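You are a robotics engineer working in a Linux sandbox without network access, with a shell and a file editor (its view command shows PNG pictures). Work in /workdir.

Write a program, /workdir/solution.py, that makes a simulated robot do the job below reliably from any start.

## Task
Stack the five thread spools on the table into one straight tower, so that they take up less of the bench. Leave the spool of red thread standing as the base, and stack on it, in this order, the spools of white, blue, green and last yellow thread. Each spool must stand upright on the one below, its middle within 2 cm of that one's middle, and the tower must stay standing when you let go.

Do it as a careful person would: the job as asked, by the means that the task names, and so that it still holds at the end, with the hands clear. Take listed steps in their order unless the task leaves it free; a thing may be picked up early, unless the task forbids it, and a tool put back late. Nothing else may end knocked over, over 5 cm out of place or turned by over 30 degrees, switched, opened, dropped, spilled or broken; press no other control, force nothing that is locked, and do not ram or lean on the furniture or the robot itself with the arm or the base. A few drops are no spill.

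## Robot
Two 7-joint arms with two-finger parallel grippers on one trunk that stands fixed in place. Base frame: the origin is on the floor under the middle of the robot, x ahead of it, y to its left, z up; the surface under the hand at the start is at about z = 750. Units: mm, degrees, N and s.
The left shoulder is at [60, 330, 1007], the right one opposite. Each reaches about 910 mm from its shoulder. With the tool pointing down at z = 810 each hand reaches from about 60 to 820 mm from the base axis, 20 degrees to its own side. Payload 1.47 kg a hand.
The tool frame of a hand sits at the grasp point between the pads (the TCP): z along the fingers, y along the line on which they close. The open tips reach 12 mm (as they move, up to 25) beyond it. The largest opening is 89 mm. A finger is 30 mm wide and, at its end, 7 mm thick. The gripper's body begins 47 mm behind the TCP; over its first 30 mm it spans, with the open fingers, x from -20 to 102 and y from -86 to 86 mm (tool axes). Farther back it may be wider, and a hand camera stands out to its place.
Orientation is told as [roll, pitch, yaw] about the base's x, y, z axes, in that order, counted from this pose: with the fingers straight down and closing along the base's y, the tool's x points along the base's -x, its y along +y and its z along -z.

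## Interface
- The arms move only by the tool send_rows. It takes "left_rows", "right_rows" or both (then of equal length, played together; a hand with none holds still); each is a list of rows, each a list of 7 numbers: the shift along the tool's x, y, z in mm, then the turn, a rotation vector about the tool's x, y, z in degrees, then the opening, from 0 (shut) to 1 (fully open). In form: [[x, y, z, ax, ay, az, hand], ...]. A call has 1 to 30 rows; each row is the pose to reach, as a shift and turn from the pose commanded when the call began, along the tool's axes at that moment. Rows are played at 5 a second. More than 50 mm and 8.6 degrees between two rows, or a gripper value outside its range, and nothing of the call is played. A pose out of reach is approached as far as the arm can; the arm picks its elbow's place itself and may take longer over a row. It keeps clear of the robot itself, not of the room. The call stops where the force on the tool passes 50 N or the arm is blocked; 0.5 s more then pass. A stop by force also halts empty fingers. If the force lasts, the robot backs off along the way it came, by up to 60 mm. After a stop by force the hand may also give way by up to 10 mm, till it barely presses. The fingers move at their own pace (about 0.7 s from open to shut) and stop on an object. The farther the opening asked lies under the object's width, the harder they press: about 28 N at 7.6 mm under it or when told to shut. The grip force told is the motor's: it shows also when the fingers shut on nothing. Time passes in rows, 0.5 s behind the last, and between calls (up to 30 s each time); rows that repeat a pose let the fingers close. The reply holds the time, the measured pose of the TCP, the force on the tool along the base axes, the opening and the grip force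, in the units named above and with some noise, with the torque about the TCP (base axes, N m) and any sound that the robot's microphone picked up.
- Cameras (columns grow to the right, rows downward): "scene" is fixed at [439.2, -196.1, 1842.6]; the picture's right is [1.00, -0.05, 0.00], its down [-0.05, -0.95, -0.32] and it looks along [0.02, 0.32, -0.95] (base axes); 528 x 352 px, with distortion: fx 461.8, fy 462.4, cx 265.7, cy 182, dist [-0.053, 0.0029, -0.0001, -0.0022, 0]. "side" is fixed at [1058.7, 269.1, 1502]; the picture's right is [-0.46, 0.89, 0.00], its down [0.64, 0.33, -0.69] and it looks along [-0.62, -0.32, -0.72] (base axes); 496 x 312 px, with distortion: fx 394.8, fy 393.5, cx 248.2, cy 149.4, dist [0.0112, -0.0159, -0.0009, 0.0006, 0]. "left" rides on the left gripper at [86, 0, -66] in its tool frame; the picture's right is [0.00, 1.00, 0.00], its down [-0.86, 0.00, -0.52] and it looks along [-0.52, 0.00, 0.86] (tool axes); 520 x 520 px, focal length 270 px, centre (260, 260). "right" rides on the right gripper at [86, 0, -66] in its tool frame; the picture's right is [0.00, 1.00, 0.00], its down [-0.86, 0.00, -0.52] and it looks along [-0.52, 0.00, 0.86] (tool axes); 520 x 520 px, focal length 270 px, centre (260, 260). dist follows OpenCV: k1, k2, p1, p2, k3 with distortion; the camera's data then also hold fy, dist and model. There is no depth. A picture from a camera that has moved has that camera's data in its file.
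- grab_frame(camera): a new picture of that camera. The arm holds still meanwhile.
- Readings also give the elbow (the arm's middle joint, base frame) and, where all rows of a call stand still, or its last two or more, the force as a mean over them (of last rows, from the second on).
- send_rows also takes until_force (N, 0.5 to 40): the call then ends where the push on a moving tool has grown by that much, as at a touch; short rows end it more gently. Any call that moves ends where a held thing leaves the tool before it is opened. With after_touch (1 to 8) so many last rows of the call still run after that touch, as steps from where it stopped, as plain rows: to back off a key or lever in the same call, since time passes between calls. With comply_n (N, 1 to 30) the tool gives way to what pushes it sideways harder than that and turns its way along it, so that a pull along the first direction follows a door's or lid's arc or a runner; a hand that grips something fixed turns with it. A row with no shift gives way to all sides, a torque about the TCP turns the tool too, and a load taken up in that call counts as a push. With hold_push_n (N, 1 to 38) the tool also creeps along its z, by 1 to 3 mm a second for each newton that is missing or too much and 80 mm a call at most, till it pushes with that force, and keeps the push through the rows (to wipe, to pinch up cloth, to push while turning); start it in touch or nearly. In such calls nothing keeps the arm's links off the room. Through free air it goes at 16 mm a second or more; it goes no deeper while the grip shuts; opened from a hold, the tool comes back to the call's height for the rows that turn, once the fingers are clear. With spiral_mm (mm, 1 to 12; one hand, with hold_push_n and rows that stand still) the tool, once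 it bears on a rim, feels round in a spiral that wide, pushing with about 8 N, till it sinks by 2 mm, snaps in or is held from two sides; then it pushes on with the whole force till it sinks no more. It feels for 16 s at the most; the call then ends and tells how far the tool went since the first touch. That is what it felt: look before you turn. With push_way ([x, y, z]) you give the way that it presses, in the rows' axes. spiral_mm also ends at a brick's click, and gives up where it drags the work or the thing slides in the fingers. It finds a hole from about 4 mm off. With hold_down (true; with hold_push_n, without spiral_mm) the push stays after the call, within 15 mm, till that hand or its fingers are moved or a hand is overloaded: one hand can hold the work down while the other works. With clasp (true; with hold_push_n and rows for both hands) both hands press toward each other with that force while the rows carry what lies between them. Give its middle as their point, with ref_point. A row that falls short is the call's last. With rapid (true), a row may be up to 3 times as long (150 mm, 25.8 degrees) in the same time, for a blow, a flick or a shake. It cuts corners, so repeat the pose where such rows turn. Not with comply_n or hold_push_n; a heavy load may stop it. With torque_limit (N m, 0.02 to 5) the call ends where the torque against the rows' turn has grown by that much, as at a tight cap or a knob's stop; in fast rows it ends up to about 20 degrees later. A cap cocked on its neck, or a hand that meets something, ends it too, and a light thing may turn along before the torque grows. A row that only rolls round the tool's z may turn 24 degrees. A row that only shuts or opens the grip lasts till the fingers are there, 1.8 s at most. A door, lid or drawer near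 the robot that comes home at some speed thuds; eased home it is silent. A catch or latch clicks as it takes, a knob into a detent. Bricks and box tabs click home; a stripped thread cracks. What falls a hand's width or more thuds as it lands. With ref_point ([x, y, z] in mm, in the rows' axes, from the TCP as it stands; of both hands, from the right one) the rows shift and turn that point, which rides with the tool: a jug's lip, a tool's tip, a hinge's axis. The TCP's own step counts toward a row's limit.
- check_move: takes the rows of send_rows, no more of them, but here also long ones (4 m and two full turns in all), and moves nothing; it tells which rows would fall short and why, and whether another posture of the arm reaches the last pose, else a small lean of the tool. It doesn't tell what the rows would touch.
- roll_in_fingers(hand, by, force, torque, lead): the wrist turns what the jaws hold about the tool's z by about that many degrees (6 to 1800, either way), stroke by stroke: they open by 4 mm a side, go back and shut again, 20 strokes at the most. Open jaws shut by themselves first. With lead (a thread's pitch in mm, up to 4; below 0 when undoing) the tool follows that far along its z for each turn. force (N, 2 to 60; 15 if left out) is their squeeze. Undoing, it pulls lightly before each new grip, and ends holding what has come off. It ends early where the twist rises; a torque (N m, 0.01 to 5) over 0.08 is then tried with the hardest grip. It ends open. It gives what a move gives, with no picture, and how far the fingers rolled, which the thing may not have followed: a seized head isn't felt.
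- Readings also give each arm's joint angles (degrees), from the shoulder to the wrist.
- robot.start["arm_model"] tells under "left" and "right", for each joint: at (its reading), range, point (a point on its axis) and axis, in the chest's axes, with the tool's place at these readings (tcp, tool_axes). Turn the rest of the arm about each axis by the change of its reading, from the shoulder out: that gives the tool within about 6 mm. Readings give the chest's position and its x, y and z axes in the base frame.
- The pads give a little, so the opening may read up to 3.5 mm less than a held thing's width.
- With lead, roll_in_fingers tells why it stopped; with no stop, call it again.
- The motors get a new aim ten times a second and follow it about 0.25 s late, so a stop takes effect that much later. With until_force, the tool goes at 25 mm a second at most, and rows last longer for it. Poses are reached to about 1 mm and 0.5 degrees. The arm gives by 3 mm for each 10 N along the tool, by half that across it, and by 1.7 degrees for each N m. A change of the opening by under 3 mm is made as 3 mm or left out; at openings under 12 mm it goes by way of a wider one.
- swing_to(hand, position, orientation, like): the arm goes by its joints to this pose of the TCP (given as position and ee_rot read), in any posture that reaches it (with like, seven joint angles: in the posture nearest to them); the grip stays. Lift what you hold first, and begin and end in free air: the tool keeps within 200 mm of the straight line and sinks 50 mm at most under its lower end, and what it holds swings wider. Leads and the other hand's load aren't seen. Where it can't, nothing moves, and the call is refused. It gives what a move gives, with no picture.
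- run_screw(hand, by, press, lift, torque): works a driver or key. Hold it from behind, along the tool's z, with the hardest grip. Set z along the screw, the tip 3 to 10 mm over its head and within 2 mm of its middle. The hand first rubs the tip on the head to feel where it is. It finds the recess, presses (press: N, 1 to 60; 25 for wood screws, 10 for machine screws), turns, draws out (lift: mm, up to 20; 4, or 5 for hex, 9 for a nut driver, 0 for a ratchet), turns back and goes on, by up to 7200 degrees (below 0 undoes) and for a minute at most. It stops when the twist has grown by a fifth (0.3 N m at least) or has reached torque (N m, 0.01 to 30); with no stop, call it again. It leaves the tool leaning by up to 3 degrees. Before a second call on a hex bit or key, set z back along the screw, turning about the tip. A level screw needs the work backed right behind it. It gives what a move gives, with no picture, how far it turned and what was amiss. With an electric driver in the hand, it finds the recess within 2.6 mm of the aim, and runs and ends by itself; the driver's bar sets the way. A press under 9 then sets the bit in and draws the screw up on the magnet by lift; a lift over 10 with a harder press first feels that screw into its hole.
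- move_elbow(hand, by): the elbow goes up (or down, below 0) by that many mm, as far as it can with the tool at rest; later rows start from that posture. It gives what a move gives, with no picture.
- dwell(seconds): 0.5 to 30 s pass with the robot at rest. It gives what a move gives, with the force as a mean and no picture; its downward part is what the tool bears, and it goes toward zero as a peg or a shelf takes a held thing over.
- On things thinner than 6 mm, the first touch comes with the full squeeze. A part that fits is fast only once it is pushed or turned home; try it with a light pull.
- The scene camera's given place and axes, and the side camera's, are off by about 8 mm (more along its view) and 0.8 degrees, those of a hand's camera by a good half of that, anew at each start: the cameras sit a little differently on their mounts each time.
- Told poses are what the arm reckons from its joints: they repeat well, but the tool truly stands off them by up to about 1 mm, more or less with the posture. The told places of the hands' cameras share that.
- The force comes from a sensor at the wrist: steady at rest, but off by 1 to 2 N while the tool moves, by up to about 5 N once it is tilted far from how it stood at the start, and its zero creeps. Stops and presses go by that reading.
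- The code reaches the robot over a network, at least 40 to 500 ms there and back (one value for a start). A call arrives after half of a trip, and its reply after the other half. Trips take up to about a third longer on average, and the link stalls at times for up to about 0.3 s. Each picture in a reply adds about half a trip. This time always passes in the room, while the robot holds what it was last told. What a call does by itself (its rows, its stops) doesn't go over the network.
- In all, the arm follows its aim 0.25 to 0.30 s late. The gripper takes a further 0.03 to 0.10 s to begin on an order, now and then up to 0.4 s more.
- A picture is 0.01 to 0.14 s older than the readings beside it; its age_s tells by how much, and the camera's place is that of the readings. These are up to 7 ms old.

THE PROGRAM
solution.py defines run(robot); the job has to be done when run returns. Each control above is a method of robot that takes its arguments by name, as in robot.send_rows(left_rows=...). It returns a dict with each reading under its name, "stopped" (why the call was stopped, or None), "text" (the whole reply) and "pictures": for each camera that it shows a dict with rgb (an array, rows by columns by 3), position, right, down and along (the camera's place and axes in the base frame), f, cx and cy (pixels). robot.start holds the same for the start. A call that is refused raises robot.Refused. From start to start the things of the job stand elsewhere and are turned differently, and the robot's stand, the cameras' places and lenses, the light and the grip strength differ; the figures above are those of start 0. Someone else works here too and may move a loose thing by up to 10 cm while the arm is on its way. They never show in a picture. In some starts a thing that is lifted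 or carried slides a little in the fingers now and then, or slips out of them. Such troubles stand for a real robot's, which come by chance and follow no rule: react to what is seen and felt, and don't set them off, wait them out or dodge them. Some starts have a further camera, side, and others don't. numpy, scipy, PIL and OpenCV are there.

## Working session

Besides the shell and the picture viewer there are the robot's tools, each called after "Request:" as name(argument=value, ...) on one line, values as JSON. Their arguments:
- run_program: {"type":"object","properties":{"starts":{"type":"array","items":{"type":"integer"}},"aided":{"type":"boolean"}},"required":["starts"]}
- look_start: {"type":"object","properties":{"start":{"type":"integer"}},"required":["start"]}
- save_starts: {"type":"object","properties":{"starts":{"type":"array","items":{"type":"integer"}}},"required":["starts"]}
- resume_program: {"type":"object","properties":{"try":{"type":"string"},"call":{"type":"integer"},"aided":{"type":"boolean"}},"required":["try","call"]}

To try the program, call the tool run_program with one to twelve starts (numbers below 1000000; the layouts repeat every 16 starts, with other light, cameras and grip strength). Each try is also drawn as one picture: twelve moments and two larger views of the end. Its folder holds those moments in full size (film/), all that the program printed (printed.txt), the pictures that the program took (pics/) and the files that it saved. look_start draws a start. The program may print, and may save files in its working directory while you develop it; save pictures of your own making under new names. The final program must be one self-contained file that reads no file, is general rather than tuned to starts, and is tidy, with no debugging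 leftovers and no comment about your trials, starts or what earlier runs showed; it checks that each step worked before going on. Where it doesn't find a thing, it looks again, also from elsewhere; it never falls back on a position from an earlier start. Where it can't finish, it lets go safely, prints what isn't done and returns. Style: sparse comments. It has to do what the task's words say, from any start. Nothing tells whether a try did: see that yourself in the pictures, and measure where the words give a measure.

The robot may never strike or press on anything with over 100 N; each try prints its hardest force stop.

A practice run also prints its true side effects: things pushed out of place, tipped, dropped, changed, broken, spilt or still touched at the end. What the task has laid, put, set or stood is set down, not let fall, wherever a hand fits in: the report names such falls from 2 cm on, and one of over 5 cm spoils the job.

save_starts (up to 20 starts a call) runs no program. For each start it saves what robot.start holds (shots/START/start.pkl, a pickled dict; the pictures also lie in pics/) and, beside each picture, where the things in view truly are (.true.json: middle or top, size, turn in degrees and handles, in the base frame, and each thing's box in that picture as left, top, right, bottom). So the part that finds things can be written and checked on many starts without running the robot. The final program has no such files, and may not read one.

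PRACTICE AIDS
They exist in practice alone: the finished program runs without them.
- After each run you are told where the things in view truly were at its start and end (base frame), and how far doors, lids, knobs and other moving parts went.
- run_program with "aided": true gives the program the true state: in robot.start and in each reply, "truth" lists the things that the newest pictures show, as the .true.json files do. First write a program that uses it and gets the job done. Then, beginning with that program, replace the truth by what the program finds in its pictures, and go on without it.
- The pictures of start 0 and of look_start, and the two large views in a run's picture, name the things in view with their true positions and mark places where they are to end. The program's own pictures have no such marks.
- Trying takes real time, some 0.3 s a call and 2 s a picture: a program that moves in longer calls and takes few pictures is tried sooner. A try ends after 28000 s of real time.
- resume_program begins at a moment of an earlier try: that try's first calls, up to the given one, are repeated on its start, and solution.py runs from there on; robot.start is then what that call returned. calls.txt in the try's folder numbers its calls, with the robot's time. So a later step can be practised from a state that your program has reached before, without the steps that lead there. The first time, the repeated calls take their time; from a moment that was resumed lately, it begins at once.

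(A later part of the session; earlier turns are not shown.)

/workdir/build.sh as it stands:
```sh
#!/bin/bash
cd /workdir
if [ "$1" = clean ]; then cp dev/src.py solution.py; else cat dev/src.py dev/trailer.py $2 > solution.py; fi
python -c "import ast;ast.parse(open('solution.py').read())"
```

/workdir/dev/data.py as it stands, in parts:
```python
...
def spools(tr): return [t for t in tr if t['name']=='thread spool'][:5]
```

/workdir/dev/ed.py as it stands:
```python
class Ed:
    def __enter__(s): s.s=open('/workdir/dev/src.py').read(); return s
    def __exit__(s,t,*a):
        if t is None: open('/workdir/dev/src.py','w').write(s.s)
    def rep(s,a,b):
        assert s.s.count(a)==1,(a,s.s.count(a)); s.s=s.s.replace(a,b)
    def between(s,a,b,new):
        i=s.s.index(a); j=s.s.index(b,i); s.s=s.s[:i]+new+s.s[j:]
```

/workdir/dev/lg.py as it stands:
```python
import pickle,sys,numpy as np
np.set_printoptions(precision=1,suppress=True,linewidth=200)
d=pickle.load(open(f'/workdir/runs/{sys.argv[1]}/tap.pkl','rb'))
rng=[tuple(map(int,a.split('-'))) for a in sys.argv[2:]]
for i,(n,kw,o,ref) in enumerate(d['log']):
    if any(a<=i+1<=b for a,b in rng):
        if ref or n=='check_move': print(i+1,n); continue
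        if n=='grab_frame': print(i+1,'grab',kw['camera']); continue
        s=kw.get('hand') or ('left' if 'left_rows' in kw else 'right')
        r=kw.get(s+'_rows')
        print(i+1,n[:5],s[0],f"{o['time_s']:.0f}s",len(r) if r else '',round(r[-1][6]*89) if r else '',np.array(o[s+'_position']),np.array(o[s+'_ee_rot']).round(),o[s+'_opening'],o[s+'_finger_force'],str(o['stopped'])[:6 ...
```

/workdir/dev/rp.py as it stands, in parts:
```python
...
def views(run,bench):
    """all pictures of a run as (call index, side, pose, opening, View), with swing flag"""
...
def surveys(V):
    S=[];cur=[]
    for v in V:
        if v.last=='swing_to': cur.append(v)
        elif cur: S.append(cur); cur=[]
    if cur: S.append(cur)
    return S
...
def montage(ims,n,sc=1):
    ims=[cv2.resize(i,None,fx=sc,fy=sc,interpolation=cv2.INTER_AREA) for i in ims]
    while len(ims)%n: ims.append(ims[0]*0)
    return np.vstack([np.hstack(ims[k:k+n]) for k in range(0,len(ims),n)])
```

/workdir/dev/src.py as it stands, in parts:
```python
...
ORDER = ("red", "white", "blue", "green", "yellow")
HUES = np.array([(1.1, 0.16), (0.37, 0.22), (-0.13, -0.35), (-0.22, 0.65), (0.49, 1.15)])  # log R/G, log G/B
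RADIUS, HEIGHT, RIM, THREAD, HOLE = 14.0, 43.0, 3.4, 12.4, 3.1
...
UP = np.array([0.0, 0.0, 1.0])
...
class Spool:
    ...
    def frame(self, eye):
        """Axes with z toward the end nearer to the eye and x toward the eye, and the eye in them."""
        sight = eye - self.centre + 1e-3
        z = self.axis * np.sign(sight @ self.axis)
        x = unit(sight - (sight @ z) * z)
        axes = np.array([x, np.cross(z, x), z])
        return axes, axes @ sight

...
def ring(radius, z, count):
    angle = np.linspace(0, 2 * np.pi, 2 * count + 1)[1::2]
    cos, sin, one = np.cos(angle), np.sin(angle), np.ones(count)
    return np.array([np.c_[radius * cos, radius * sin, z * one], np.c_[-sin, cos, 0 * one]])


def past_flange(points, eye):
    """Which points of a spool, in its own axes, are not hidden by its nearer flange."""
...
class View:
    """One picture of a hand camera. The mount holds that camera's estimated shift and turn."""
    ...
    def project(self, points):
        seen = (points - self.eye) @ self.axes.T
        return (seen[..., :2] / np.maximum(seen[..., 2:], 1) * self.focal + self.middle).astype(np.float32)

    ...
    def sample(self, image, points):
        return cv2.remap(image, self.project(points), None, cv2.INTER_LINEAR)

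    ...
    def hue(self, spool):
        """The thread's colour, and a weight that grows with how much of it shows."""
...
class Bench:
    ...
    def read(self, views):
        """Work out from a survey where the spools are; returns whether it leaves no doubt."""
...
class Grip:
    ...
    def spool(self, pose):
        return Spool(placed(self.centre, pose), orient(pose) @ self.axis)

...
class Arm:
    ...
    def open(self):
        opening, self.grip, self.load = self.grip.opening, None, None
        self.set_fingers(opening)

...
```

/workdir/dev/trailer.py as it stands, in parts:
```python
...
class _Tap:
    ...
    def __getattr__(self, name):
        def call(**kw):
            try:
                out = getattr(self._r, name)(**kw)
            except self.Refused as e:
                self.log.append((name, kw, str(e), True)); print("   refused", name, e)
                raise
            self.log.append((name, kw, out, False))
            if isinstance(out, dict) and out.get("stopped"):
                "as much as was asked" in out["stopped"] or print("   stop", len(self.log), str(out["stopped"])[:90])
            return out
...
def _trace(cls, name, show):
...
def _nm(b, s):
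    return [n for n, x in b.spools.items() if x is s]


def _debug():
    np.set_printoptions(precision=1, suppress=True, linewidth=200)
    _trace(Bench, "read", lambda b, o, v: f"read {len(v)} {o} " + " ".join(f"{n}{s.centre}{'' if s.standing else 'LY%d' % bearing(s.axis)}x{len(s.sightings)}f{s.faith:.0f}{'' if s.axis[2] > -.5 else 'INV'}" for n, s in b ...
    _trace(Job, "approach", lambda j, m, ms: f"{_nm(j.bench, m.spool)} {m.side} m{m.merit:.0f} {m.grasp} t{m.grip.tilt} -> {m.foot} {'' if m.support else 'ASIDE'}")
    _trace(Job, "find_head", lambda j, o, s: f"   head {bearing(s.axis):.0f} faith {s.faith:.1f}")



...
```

Request:
run_program(starts=[2,5,6,10], aided=true)

```text
start 2: the program ran to its end; ended at 299 s after 162 calls; force stops 0; side effects: none; picture: runs/014_start2/film.png
truly, at the start (base frame, mm): thread spool middle [709.0, 36.0, 771.0], turned 52.0 degrees; thread spool middle [611.0, -122.0, 771.0], turned 50.0 degrees; thread spool middle [680.0, 86.0, 771.0], turned -95.0 degrees; thread spool middle [736.0, 196.0, 771.0], turned -13.0 degrees; thread spool middle [668.0, -140.0, 771.0], turned 85.0 degrees
truly, at the end (base frame, mm): thread spool middle [611.0, -123.0, 814.0], turned 52.0 degrees; thread spool middle [611.0, -121.0, 771.0], turned 55.0 degrees; thread spool middle [610.0, -123.0, 857.0], turned -113.0 degrees; thread spool middle [609.0, -123.0, 900.0], turned -42.0 degrees; thread spool middle [610.0, -122.0, 943.0], turned 118.0 degrees
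truly, parts that move: spares box lid turns from 0 (shut) to 150 (open) degrees: -0 at the start, -0 to -0 on the way, -0 at the end; zip bag flap turns from 0 (shut) to 120 (open) degrees: -0 at the start, -0 to -0 on the way, -0 at the end; valve nut turns from 0 (shut) to 720 (open) degrees: 0 at the start, 0 to 0 on the way, 0 at the end; zip bag flap turns from 0 (shut) to 120 (open) degrees: -0 at the start, -0 to -0 on the way, -0 at the end; zip bag flap turns from 0 (shut) to 120 (open) degrees: -0 at the start, -0 to -0 on the way, -0 at the end; tester button slides from 0 (shut) to 2 (open) mm: -0 at the start, -0 to -0 on the way, -0 at the end
read 10 True blue[679.4  86.7 771.5]x9f21 red[ 610.4 -121.9  771.5]x9f20 yellow[ 667.3 -140.1  771.5]x7f15 white[708.6  36.6 771.5]x9f11 green[735.5 196.6 771.5]x7f12
['red'] right m26 [ 602.2 -110.6  789.5  125.7  -30. ] t60 -> [610.  45. 750.] ASIDE
['red'] right m41 [594.8  35.7 778.   34.3  60. ] t-30 -> [ 610.4 -121.9  750. ] ASIDE
['white'] left m27 [708.2  36.2 784.  -39.4  10. ] t10 -> [ 609.2 -120.6  793. ] 
['yellow'] right m27 [ 667.1 -140.   784.   -12.6    0. ] t0 -> [615.  20. 750.] ASIDE
['blue'] left m28 [679.1  86.2 784.  -21.5  10. ] t10 -> [ 609.5 -122.6  836. ] 
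['green'] left m28 [735.1 196.3 784.  -11.2  10. ] t10 -> [ 609.  -123.1  879. ] 
['yellow'] right m30 [615.4  20.7 784.   32.3   0. ] t0 -> [ 608.5 -123.4  922. ] 
The tower stands: red, white, blue, green, yellow.

start 5: the program ran to its end; ended at 444 s after 226 calls; force stops 0; side effects: none; picture: runs/014_start5/film.png
truly, at the start (base frame, mm): thread spool middle [817.0, 89.0, 771.0], turned 16.0 degrees; thread spool middle [560.0, 213.0, 771.0], turned -132.0 degrees; thread spool middle [727.0, -38.0, 771.0], turned -120.0 degrees; thread spool middle [657.0, 75.0, 771.0], turned -159.0 degrees; thread spool middle [805.0, -112.0, 771.0], turned -109.0 degrees; bare sensor board middle [822.0, -347.0, 753.0], turned -95.0 degrees; tester button middle [850.0, -393.0, 774.0], slid to -0.0 (shut 0.0, open 2.0); new coin cell middle [811.0, -452.0, 753.0], turned -50.0 degrees; cell tester middle [900.0, -385.0, 764.0], turned -90.0 degrees; reader switch middle [859.0, -480.0, 777.0], slid to 0.0 (shut 0.0, open 12.0)
truly, at the end (base frame, mm): thread spool middle [560.0, 213.0, 814.0], turned 21.0 degrees; thread spool middle [560.0, 213.0, 771.0], turned -132.0 degrees; thread spool middle [561.0, 214.0, 857.0], turned -96.0 degrees; thread spool middle [561.0, 213.0, 900.0], turned -148.0 degrees; thread spool middle [562.0, 213.0, 943.0], turned -22.0 degrees
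truly, parts that move: tester button slides from 0 (shut) to 2 (open) mm: -0 at the start, -0 to -0 on the way, -0 at the end; reader switch slides from 0 (shut) to 12 (open) mm: 0 at the start, 0 to 0 on the way, 0 at the end; spares box lid turns from 0 (shut) to 150 (open) degrees: -0 at the start, -0 to -0 on the way, -0 at the end; zip bag flap turns from 0 (shut) to 120 (open) degrees: -0 at the start, -0 to -0 on the way, -0 at the end; zip bag flap turns from 0 (shut) to 120 (open) degrees: -0 at the start, -0 to -0 on the way, -0 at the end; valve nut turns from 0 (shut) to 720 (open) degrees: 0 at the start, 0 to 0 on the way, 0 at the end; zip bag flap turns from 0 (shut) to 120 (open) degrees: -0 at the start, -0 to -0 on the way, -0 at the end; parcel box lid turns from 0 (shut) to 150 (open) degrees: -0 at the start, -0 to -0 on the way, -0 at the end
read 10 True blue[726.8 -37.3 771.5]x9f21 green[657.5  75.6 771.5]x9f22 yellow[ 804.  -110.9  771.5]x7f7 red[561.  213.  771.5]x6f11 white[817.   89.2 771.5]x7f0
['yellow'] right m24 [ 789.3 -119.9  789.5   31.4   60. ] t-30 -> [517. 213. 750.] ASIDE
Looking again: the spool did not come to rest on its place.
   stop 55 stopped in row 14 (right hand): the held thing left the tool; the commanded pose is now th
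   stop 56 stopped in row 3 (right hand): the held thing left the tool; the commanded pose is now the
Looking again: the right arm did not get where it was sent.
read 10 True blue[726.8 -37.3 771.5]x9f21 green[657.5  75.4 771.5]x9f22 yellow[628.7 -13.  764. ]LY150x10f0 red[561.  212.7 771.5]x6f11 white[816.8  89.1 771.5]x7f1
   head 150 faith 4.9
['white'] left m25 [816.7  88.9 784.  -17.7  20. ] t20 -> [560.9 212.8 793. ] 
['blue'] right m28 [727.1 -37.6 784.   23.7  10. ] t10 -> [560.9 212.7 836. ] 
['green'] left m30 [657.1  75.3 784.  -23.1   0. ] t0 -> [560.9 214.8 879. ] 
['yellow'] left m27 [612.8  -4.3 778.  -30.   60. ] t-30 -> [640.  70. 750.] ASIDE
['yellow'] left m30 [640.5  70.3 784.  -24.1   0. ] t0 -> [562.7 213.2 922. ] 
Looking again: the spool is not the one expected under the hand.
read 10 True yellow[591.4   6.7 771.5]x10f24 red[560.6 212.9 771.5]x0f0 white[560.6 213.3 814.5]x0f0 blue[560.9 214.2 857.5]x0f0 green[562.1 212.8 900.5]x4f13
['yellow'] left m30 [591.4   6.7 784.  -31.3   0. ] t0 -> [562.1 212.8 922. ] 
The tower stands: red, white, blue, green, yellow.

start 6: the program ran to its end; ended at 804 s after 342 calls; force stops 0; side effects: none; picture: runs/014_start6/film.png
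truly, at the start (base frame, mm): thread spool middle [719.0, -235.0, 771.0], turned -100.0 degrees; thread spool middle [692.0, 215.0, 771.0], turned -64.0 degrees; thread spool middle [706.0, 311.0, 771.0], turned -40.0 degrees; thread spool middle [576.0, 76.0, 771.0], turned -176.0 degrees; thread spool middle [801.0, 22.0, 771.0], turned 154.0 degrees; old coin cell middle [764.0, -628.0, 753.0], turned 110.0 degrees; new coin cell middle [761.0, -502.0, 753.0], turned -50.0 degrees; read button middle [809.0, -588.0, 774.0], slid to -0.0 (shut 0.0, open 2.0); reader switch middle [809.0, -530.0, 777.0], slid to 0.0 (shut 0.0, open 12.0)
truly, at the end (base frame, mm): thread spool middle [693.0, 216.0, 814.0], turned -90.0 degrees; thread spool middle [692.0, 215.0, 771.0], turned -64.0 degrees; thread spool middle [693.0, 216.0, 857.0], turned 15.0 degrees; thread spool middle [694.0, 217.0, 900.0], turned -163.0 degrees; thread spool middle [694.0, 217.0, 943.0], turned 176.0 degrees
truly, parts that move: read button slides from 0 (shut) to 2 (open) mm: -0 at the start, -0 to -0 on the way, -0 at the end; reader switch slides from 0 (shut) to 12 (open) mm: 0 at the start, 0 to 0 on the way, 0 at the end; spares box lid turns from 0 (shut) to 150 (open) degrees: -0 at the start, -0 to -0 on the way, -0 at the end; zip bag flap turns from 0 (shut) to 120 (open) degrees: -0 at the start, -0 to -0 on the way, -0 at the end; valve nut turns from 0 (shut) to 720 (open) degrees: 0 at the start, 0 to 0 on the way, 0 at the end; zip bag flap turns from 0 (shut) to 120 (open) degrees: -0 at the start, -0 to -0 on the way, -0 at the end; zip bag flap turns from 0 (shut) to 120 (open) degrees: -0 at the start, -0 to -0 on the way, -0 at the end; tester button slides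 from 0 (shut) to 2 (open) mm: -0 at the start, -0 to -0 on the way, -0 at the end
[576.3  76.7 771.5]x9f21 blue[706.1 311.3 771.5]x6f6 red[692.3 215.5 771.5]x7f12 white[ 662.7 -304.   771.5]x6f7 yellow[693.9 171.4 764. ]LY90x6f0
read 16 False green[576.2  76.6 771.5]x13f28 red[692.3 215.6 771.5]x10f16 blue[706.1 311.4 771.5]x7f7 white[ 662.7 -304.   771.5]x8f11 yellow[694.1 171.3 764. ]LY-90x10f0
read 22 False green[576.1  76.7 771.5]x17f38 red[692.1 215.6 771.5]x13f22 white[ 662.9 -304.1  771.5]x11f15 blue[706.  311.5 771.5]x10f11 yellow[694.1 171.2 764. ]LY-90x12f0
   head -90 faith 3.1
['white'] right m20 [ 662.9 -304.1  784.     2.5   40. ] t40 -> [692.1 215.6 793. ] 
   stop 116 stopped in row 5 (right hand): the held thing left the tool; the commanded pose is now the
Looking again: the spool slipped out of the fingers.
read 10 False green[576.2  76.6 771.5]x9f21 blue[706.2 311.6 771.5]x6f6 red[692.2 215.4 771.5]x7f12 white[ 668.4 -303.7  771.5]x6f7 yellow[693.7 171.3 764. ]LY90x6f0
read 16 False green[576.2  76.5 771.5]x13f28 red[692.2 215.5 771.5]x10f16 blue[706.2 311.6 771.5]x7f7 white[ 668.3 -303.7  771.5]x8f11 yellow[693.9 171.4 764. ]LY-90x11f0
read 22 False green[576.1  76.6 771.5]x17f38 red[692.  215.6 771.5]x13f22 white[ 668.4 -303.6  771.5]x11f15 blue[706.1 311.6 771.5]x10f11 yellow[693.9 171.5 764. ]LY-90x14f0
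   head -90 faith 3.1
['white'] right m20 [ 668.3 -303.6  784.     2.5   40. ] t40 -> [692.1 215.6 793. ] 
   stop 183 stopped in row 24 (right hand): the held thing left the tool; the commanded pose is now th
Looking again: the spool slipped out of the fingers.
read 10 False green[576.2  76.5 771.5]x9f21 white[676.1  92.6 771.5]x9f5 blue[706.2 311.6 771.5]x6f6 red[692.3 215.5 771.5]x7f12 yellow[694.  171.4 764. ]LY92x6f0
read 16 False green[576.1  76.5 771.5]x13f28 white[676.2  92.6 771.5]x14f11 red[692.3 215.6 771.5]x10f16 blue[706.2 311.7 771.5]x7f7 yellow[694.2 171.3 764. ]LY-90x10f0
read 22 False green[576.1  76.5 771.5]x17f38 white[676.2  92.7 771.5]x18f14 red[692.1 215.6 771.5]x13f22 blue[706.1 311.7 771.5]x10f11 yellow[694.1 171.2 764. ]LY-88x13f0
   head -88 faith 2.9
['white'] left m29 [676.2  92.6 784.   -6.1   0. ] t0 -> [692.2 215.6 793. ] 
['blue'] left m18 [706.1 311.6 784.  -61.6  40. ] t40 -> [692.2 216.4 836. ] 
['green'] left m30 [576.2  76.4 784.  -26.2   0. ] t0 -> [693.9 217.5 879. ] 
['yellow'] left m27 [694.6 152.5 781.3 -88.  -30. ] t60 -> [640.   0. 750.] ASIDE
['yellow'] left m30 [640.7   1.8 784.  -29.5   0. ] t0 -> [693.8 217.2 922. ] 
The tower stands: red, white, blue, green, yellow.

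start 10: the program ran to its end; ended at 299 s after 142 calls; force stops 0; side effects: none; picture: runs/014_start10/film.png
truly, at the start (base frame, mm): thread spool middle [831.0, 170.0, 771.0], turned 175.0 degrees; thread spool middle [608.0, -113.0, 771.0], turned -98.0 degrees; thread spool middle [807.0, 104.0, 771.0], turned -126.0 degrees; thread spool middle [607.0, 8.0, 771.0], turned -125.0 degrees; thread spool middle [641.0, 195.0, 771.0], turned 109.0 degrees
truly, at the end (base frame, mm): thread spool middle [608.0, -115.0, 814.0], turned 177.0 degrees; thread spool middle [608.0, -114.0, 771.0], turned -119.0 degrees; thread spool middle [608.0, -116.0, 857.0], turned -147.0 degrees; thread spool middle [609.0, -116.0, 900.0], turned -135.0 degrees; thread spool middle [609.0, -116.0, 943.0], turned 83.0 degrees
truly, parts that move: spares box lid turns from 0 (shut) to 150 (open) degrees: -0 at the start, -0 to -0 on the way, -0 at the end; zip bag flap turns from 0 (shut) to 120 (open) degrees: -0 at the start, -0 to -0 on the way, -0 at the end; zip bag flap turns from 0 (shut) to 120 (open) degrees: -0 at the start, -0 to -0 on the way, -0 at the end; valve nut turns from 0 (shut) to 720 (open) degrees: 0 at the start, 0 to 0 on the way, 0 at the end; tester button slides from 0 (shut) to 2 (open) mm: -0 at the start, -0 to -0 on the way, -0 at the end; zip bag flap turns from 0 (shut) to 120 (open) degrees: -0 at the start, -0 to -0 on the way, -0 at the end
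read 10 True green[607.7   7.  771.5]x10f24 red[ 608.9 -113.8  771.5]x9f20 blue[806.3 103.5 771.5]x7f7 yellow[641.4 194.3 771.5]x5f11 white[830.9 169.6 771.5]x6f1
['red'] right m28 [ 621.7 -119.4  789.5  -23.5  -30. ] t60 -> [735. -80. 750.] ASIDE
['red'] right m43 [721.1 -91.6 778.   20.4  60. ] t-30 -> [ 608.9 -113.8  750. ] ASIDE
['white'] left m17 [830.2 169.7 784.  -41.8  30. ] t30 -> [ 609.5 -114.9  793. ] 
['blue'] left m25 [806.2 103.4 784.  -16.9  20. ] t20 -> [ 607.4 -115.5  836. ] 
['green'] right m30 [607.1   6.8 784.   31.6   0. ] t0 -> [ 607.5 -115.8  879. ] 
['yellow'] left m28 [641.3 194.4 784.  -13.1  10. ] t10 -> [ 609.6 -116.1  922. ] 
The tower stands: red, white, blue, green, yellow.
```

```bash
cd /workdir; python dev/lg.py 014_start5 32-56; python - <<'E'
import sys; sys.path.insert(0,'dev')
from rp import *
np.set_printoptions(precision=2)
b=Bench(); V=views('014_start6',b); S=[v for v in V if v.last=='swing_to']
b.read(S[:10]); b.read(S[10:20])
for n,s in b.spools.items(): print(n,np.average([h for h,_ in s.hues],0,[w+1e-6 for _,w in s.hues]),[(h.round(2),round(w,2)) for h,w in s.hues] if n=='yellow' else '')
b=Bench(); V=views('014_start5',b)
ims=[]
for v in V:
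    if 30<v.i+1<56:
        im=v.rgb[130:490,80:440].copy(); cv2.putText(im,str(v.i+1),(5,30),0,1,(0,255,0),2); ims.append(im)
cv2.imwrite('m1.png',montage(ims[:4],4,.9)[...,::-1])
E
```

```text
32 send_ r 70s 3 0 [ 789.5 -121.1  789.5] [   0.   60. -149.] 27.5 27.7 
33 send_ r 78s 30 0 [499.1 215.9 831.9] [ -0. -30. -10.] 27.5 28.3 
34 send_ r 79s 2 0 [499.2 216.2 813. ] [ -0. -30. -10.] 27.5 27.7 
35 grab right
36 send_ r 80s 1 0 [499.1 216.2 813.1] [ -0. -30. -10.] 27.5 27.7 
37 send_ r 87s 30 0 [498.6 216.5 775.2] [ -0. -30. -10.] 27.5 28.3 stopped in row 30 (right hand): the force on the tool change
38 grab right
39 send_ r 88s 4 0 [498.3 216.3 787.4] [ -0. -30. -10.] 27.5 27.6 
40 send_ r 89s 2 0 [499.4 215.9 792.8] [ -0. -30. -10.] 27.5 27.5 
41 send_ r 93s 15 0 [498.5 216.6 775.8] [ -0. -30. -10.] 27.5 27.7 
42 grab right
43 send_ r 94s 4 0 [499.3 216.1 787. ] [ -0. -30. -10.] 27.5 28.1 
44 send_ r 95s 2 0 [498.9 216.  793.6] [ -0. -30. -10.] 27.5 27.6 
45 send_ r 99s 15 0 [498.5 216.3 775.5] [ -0. -30. -10.] 27.5 27.6 stopped in row 15 (right hand): the force on the tool change
46 grab right
47 send_ r 101s 4 0 [498.8 216.3 787.4] [ -0. -30. -10.] 27.5 27.8 
48 send_ r 102s 2 0 [499.2 217.  792.9] [ -0. -30. -10.] 27.5 27.4 
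49 send_ r 106s 15 0 [498.6 216.6 775.5] [ -0. -30. -10.] 27.5 28.2 stopped in row 15 (right hand): the force on the tool change
50 grab right
51 send_ r 107s 4 0 [498.5 216.8 787.2] [ -0. -30. -10.] 27.5 28.0 
52 send_ r 112s 20 0 [614.7 -10.5 813.1] [ -0. -30. -32.] 27.5 27.8 
53 grab right
54 send_ r 113s 1 0 [614.7 -10.4 813.3] [ -0. -30. -32.] 27.5 28.0 
55 send_ r 116s 30 0 [615.1 -10.  799.7] [  0. -30. -32.] 0.0 22.1 stopped in row 14 (right hand): the held thing left the tool
56 send_ r 117s 9 0 [615.4 -10.4 854.8] [ -0. -30. -32.] 0.0 22.6 stopped in row 3 (right hand): the held thing left the tool;
green [-0.29  0.73] 
blue [-0.31 -0.45] 
red [0.74 0.13] 
white [0.26 0.25] 
yellow [0.39 0.33] [(array([0.37, 0.32]), 0.12), (array([0.39, 0.25]), 0.12), (array([0.39, 0.43]), 0.12), (array([0.39, 0.39]), 0.12), (array([0.39, 0.39]), 0.12), (array([0.39, 0.22]), 0.12)]
```

View /workdir/m1.png

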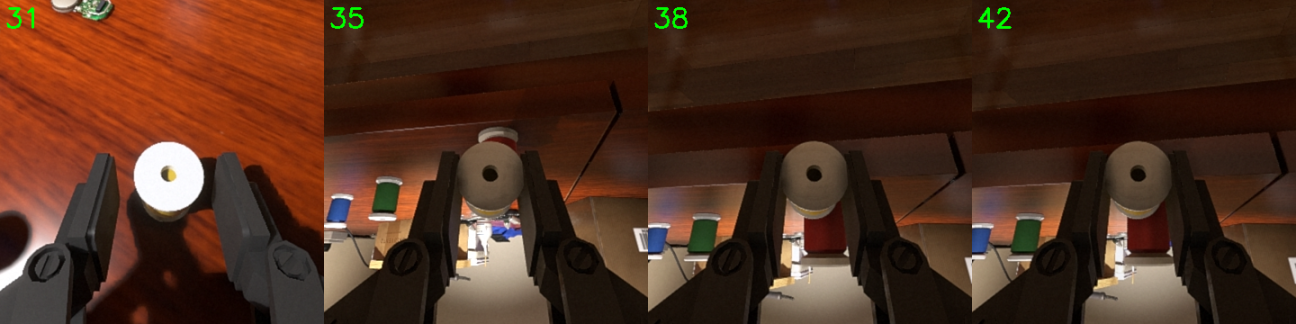

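```bash
cd /workdir; python - <<'E'
import sys; sys.path.insert(0,'dev')
from rp import *
b=Bench(); V=views('014_start6',b); S=[v for v in V if v.last=='swing_to']
b.read(S[:10]); b.read(S[10:20])
ims=[]
for n in ('yellow','white'):
  s=b.spools[n]
  for v in list(s.sightings)[:6]:
    p=v.project(s.centre); im=cv2.getRectSubPix(v.rgb,(50,50),(float(p[0]),float(p[1]))); ims.append(cv2.resize(im,None,fx=4,fy=4,interpolation=cv2.INTER_NEAREST))
    if n=='yellow':
        axes,eye=s.frame(v.eye); pts=ring(THREAD,0,24)[0]; pts=pts[pts[:,0]>0.3*THREAD]; pts=pts[np.argsort(pts[:,1])]
        print([tuple(map(int,c)) for c in v.sample(v.rgb,s.centre+pts[None]@axes)[0]])
cv2.imwrite('m1.png',montage(ims,6)[...,::-1])
E
```

```text
[(205, 182, 72), (236, 224, 106), (247, 246, 148), (246, 250, 191), (245, 249, 217), (246, 249, 227), (245, 249, 219), (248, 252, 199), (246, 246, 169), (223, 211, 130)]
[(158, 109, 15), (236, 205, 73), (255, 250, 122), (255, 255, 183), (255, 254, 234), (255, 255, 254), (255, 255, 250), (254, 254, 232), (255, 255, 213), (255, 254, 185)]
[(245, 212, 65), (255, 240, 84), (255, 254, 135), (255, 255, 202), (254, 255, 247), (255, 255, 249), (255, 255, 220), (255, 255, 171), (255, 251, 123), (227, 199, 79)]
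[(229, 204, 80), (255, 248, 116), (255, 255, 156), (255, 255, 201), (255, 255, 230), (253, 254, 237), (255, 255, 213), (255, 255, 165), (255, 252, 132), (222, 204, 92)]
[(250, 235, 98), (255, 254, 122), (255, 255, 162), (254, 254, 198), (255, 255, 228), (255, 255, 225), (254, 254, 181), (255, 255, 132), (255, 251, 99), (231, 205, 70)]
[(141, 103, 11), (231, 199, 50), (255, 254, 103), (255, 255, 172), (255, 255, 234), (255, 255, 255), (254, 254, 254), (254, 253, 247), (255, 255, 226), (255, 252, 193)]
```

View /workdir/m1.png

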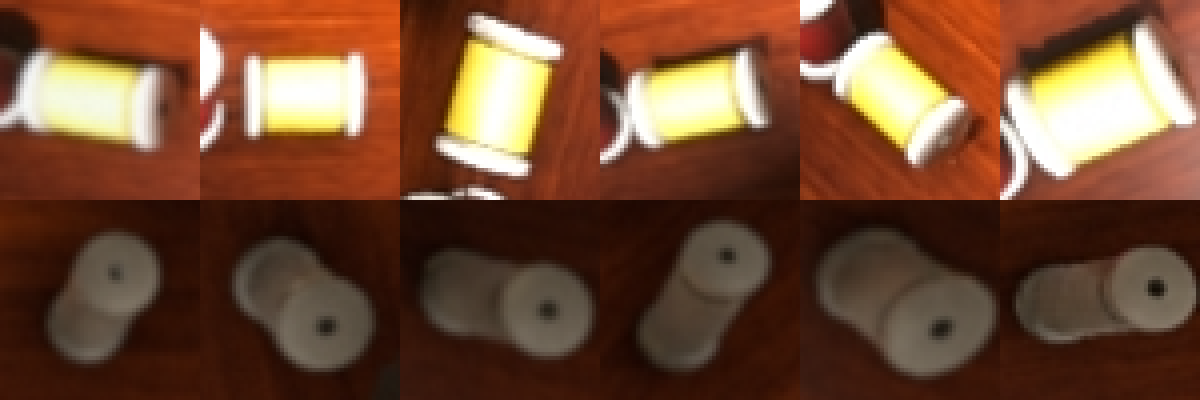

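```bash
cd /workdir; cp dev/src.py dev/src_old.py; python - <<'E'
import sys; sys.path.insert(0,'dev')
from ed import Ed
with Ed() as e:
    e.rep('''        points = points[(points[:, 0] > 0.7 * THREAD) & past_flange(points + 3 * UP, eye)]
''','''        facing, share = (0.7, 1) if spool.standing else (0.4, 0.33)  # a lying spool's top may be burnt out
        points = points[(points[:, 0] > facing * THREAD) & past_flange(points + 3 * UP, eye)]
''')
    e.rep('''        colour = np.median(self.sample(self.rgb, spool.centre + points[None] @ axes)[0], axis=0)
''','''        colours = self.sample(self.rgb, spool.centre + points[None] @ axes)[0]
        colour = np.median(colours[np.argsort(colours.sum(axis=1))[:int(share * len(colours))]], axis=0)
''')
E
cat > dev/h1.py <<'E'
import sys; sys.path.insert(0,'/workdir/dev')
from rp import *
import src_old
np.set_printoptions(precision=2)
for run in sys.argv[1:]:
    b=Bench(); V=views(run,b); SS=[s for s in surveys(V) if len(s)>=10]; out=[]
    for S in SS[:5]:
        b.pile=[]; b.spools={}
        b.read(S[:10])
        for n,s in b.spools.items():
            if not s.standing:
                old=[src_old.View.hue(v,s) for v in s.sightings]
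                av=lambda H: np.average([h for h,_ in H],0,[w+1e-6 for _,w in H])
                new=av(s.hues); d=np.linalg.norm(new-HUES,axis=1); o=np.linalg.norm(av(old)-HUES,axis=1)
                out.append(f"{ORDER[d.argmin()][0]} old{av(old)} new{new} m{np.sort(o)[1]-o.min():.2f}>{np.sort(d)[1]-d.min():.2f}")
    print(run,' | '.join(out[:3]),flush=True)
E
for r in 009_start7 010_start4 010_start6 010_start7 011_start105 011_start109 012_start8 012_start11 013_start1 013_start2 014_start5 014_start6; do echo $r; done | OMP_NUM_THREADS=1 timeout 575 xargs -P 2 -n 1 python dev/h1.py
```

```text
010_start4 w old[0.32 0.23] new[0.27 0.23] m0.63>0.54
009_start7 b old[-0.06 -0.25] new[-0.21 -0.47] m0.52>0.76
010_start7 b old[-0.14 -0.42] new[-0.22 -0.45] m0.75>0.76
010_start6 w old[0.36 0.17] new[0.36 0.18] m0.67>0.68
011_start105 y old[0.39 0.9 ] new[0.39 1.22] m0.38>0.72
011_start109 g old[-0.27  0.7 ] new[-0.34  0.61] m0.73>0.68 | w old[ 0.18 -0.03] new[ 0.21 -0.02] m0.13>0.19 | g old[-0.24  0.69] new[-0.35  0.62] m0.73>0.69
012_start8 g old[-0.39  0.66] new[-0.47  0.66] m0.71>0.70 | w old[0.28 0.14] new[0.27 0.15] m0.52>0.51 | g old[-0.39  0.65] new[-0.47  0.67] m0.70>0.70
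```

```bash
cd /workdir; sed -i 's/for S in SS\[:5\]:/for S in SS[1:2]:/' dev/h1.py; time (for r in 013_start1 013_start2 014_start5 014_start6; do echo $r; done | OMP_NUM_THREADS=1 timeout 500 xargs -P 2 -n 1 python dev/h1.py)
```

```text
013_start1 y old[0.42 1.48] new[0.38 1.49] m0.71>0.68
013_start2 r old[1.06 0.14] new[1.06 0.18] m0.66>0.64
014_start5 y old[0.46 1.31] new[0.42 1.47] m0.78>0.72
014_start6 y old[0.39 0.35] new[0.41 0.83] m0.55>0.28
real	2m17.655s
user	4m15.937s
sys	0m3.570s
```

```bash
cd /workdir; python -m pyflakes dev/src.py 2>&1 | head; awk 'length>120{print FILENAME":"NR": "length}' dev/src.py; python - <<'E'
s=open('/workdir/dev/trailer.py').read()
a=s.index('    _trace(Bench, "read"'); b=s.index('    _trace(Job, "find_head"')
s=s[:a]+'''    _trace(Bench, "read", lambda b, o, v: f"read {len(v)} {o} " + " ".join(f"{n[0]}{s.centre.round().astype(int)}{'' if s.standing else 'LY'}{'' if s.axis[2] > -.5 else 'INV'}" for n, s in b.spools.items() if not s.upright or not o))
    _trace(Job, "approach", lambda j, m, ms: f"{_nm(j.bench, m.spool)[0][0]} {m.side[0]} m{m.merit:.0f} t{m.grasp[4]:.0f}{'' if m.support else ' ASIDE'}")
'''+s[b:]
s=s.replace('str(out["stopped"])[:90]','str(out["stopped"])[11:60]')
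open('/workdir/dev/trailer.py','w').write(s)
E
./build.sh debug; df -h . | tail -1
```

```text
python3.13: No module named pyflakes
dev/src.py:467: 124
dev/src.py:852: 121
/dev/vda        252G  5.8G   76G   8% /
```

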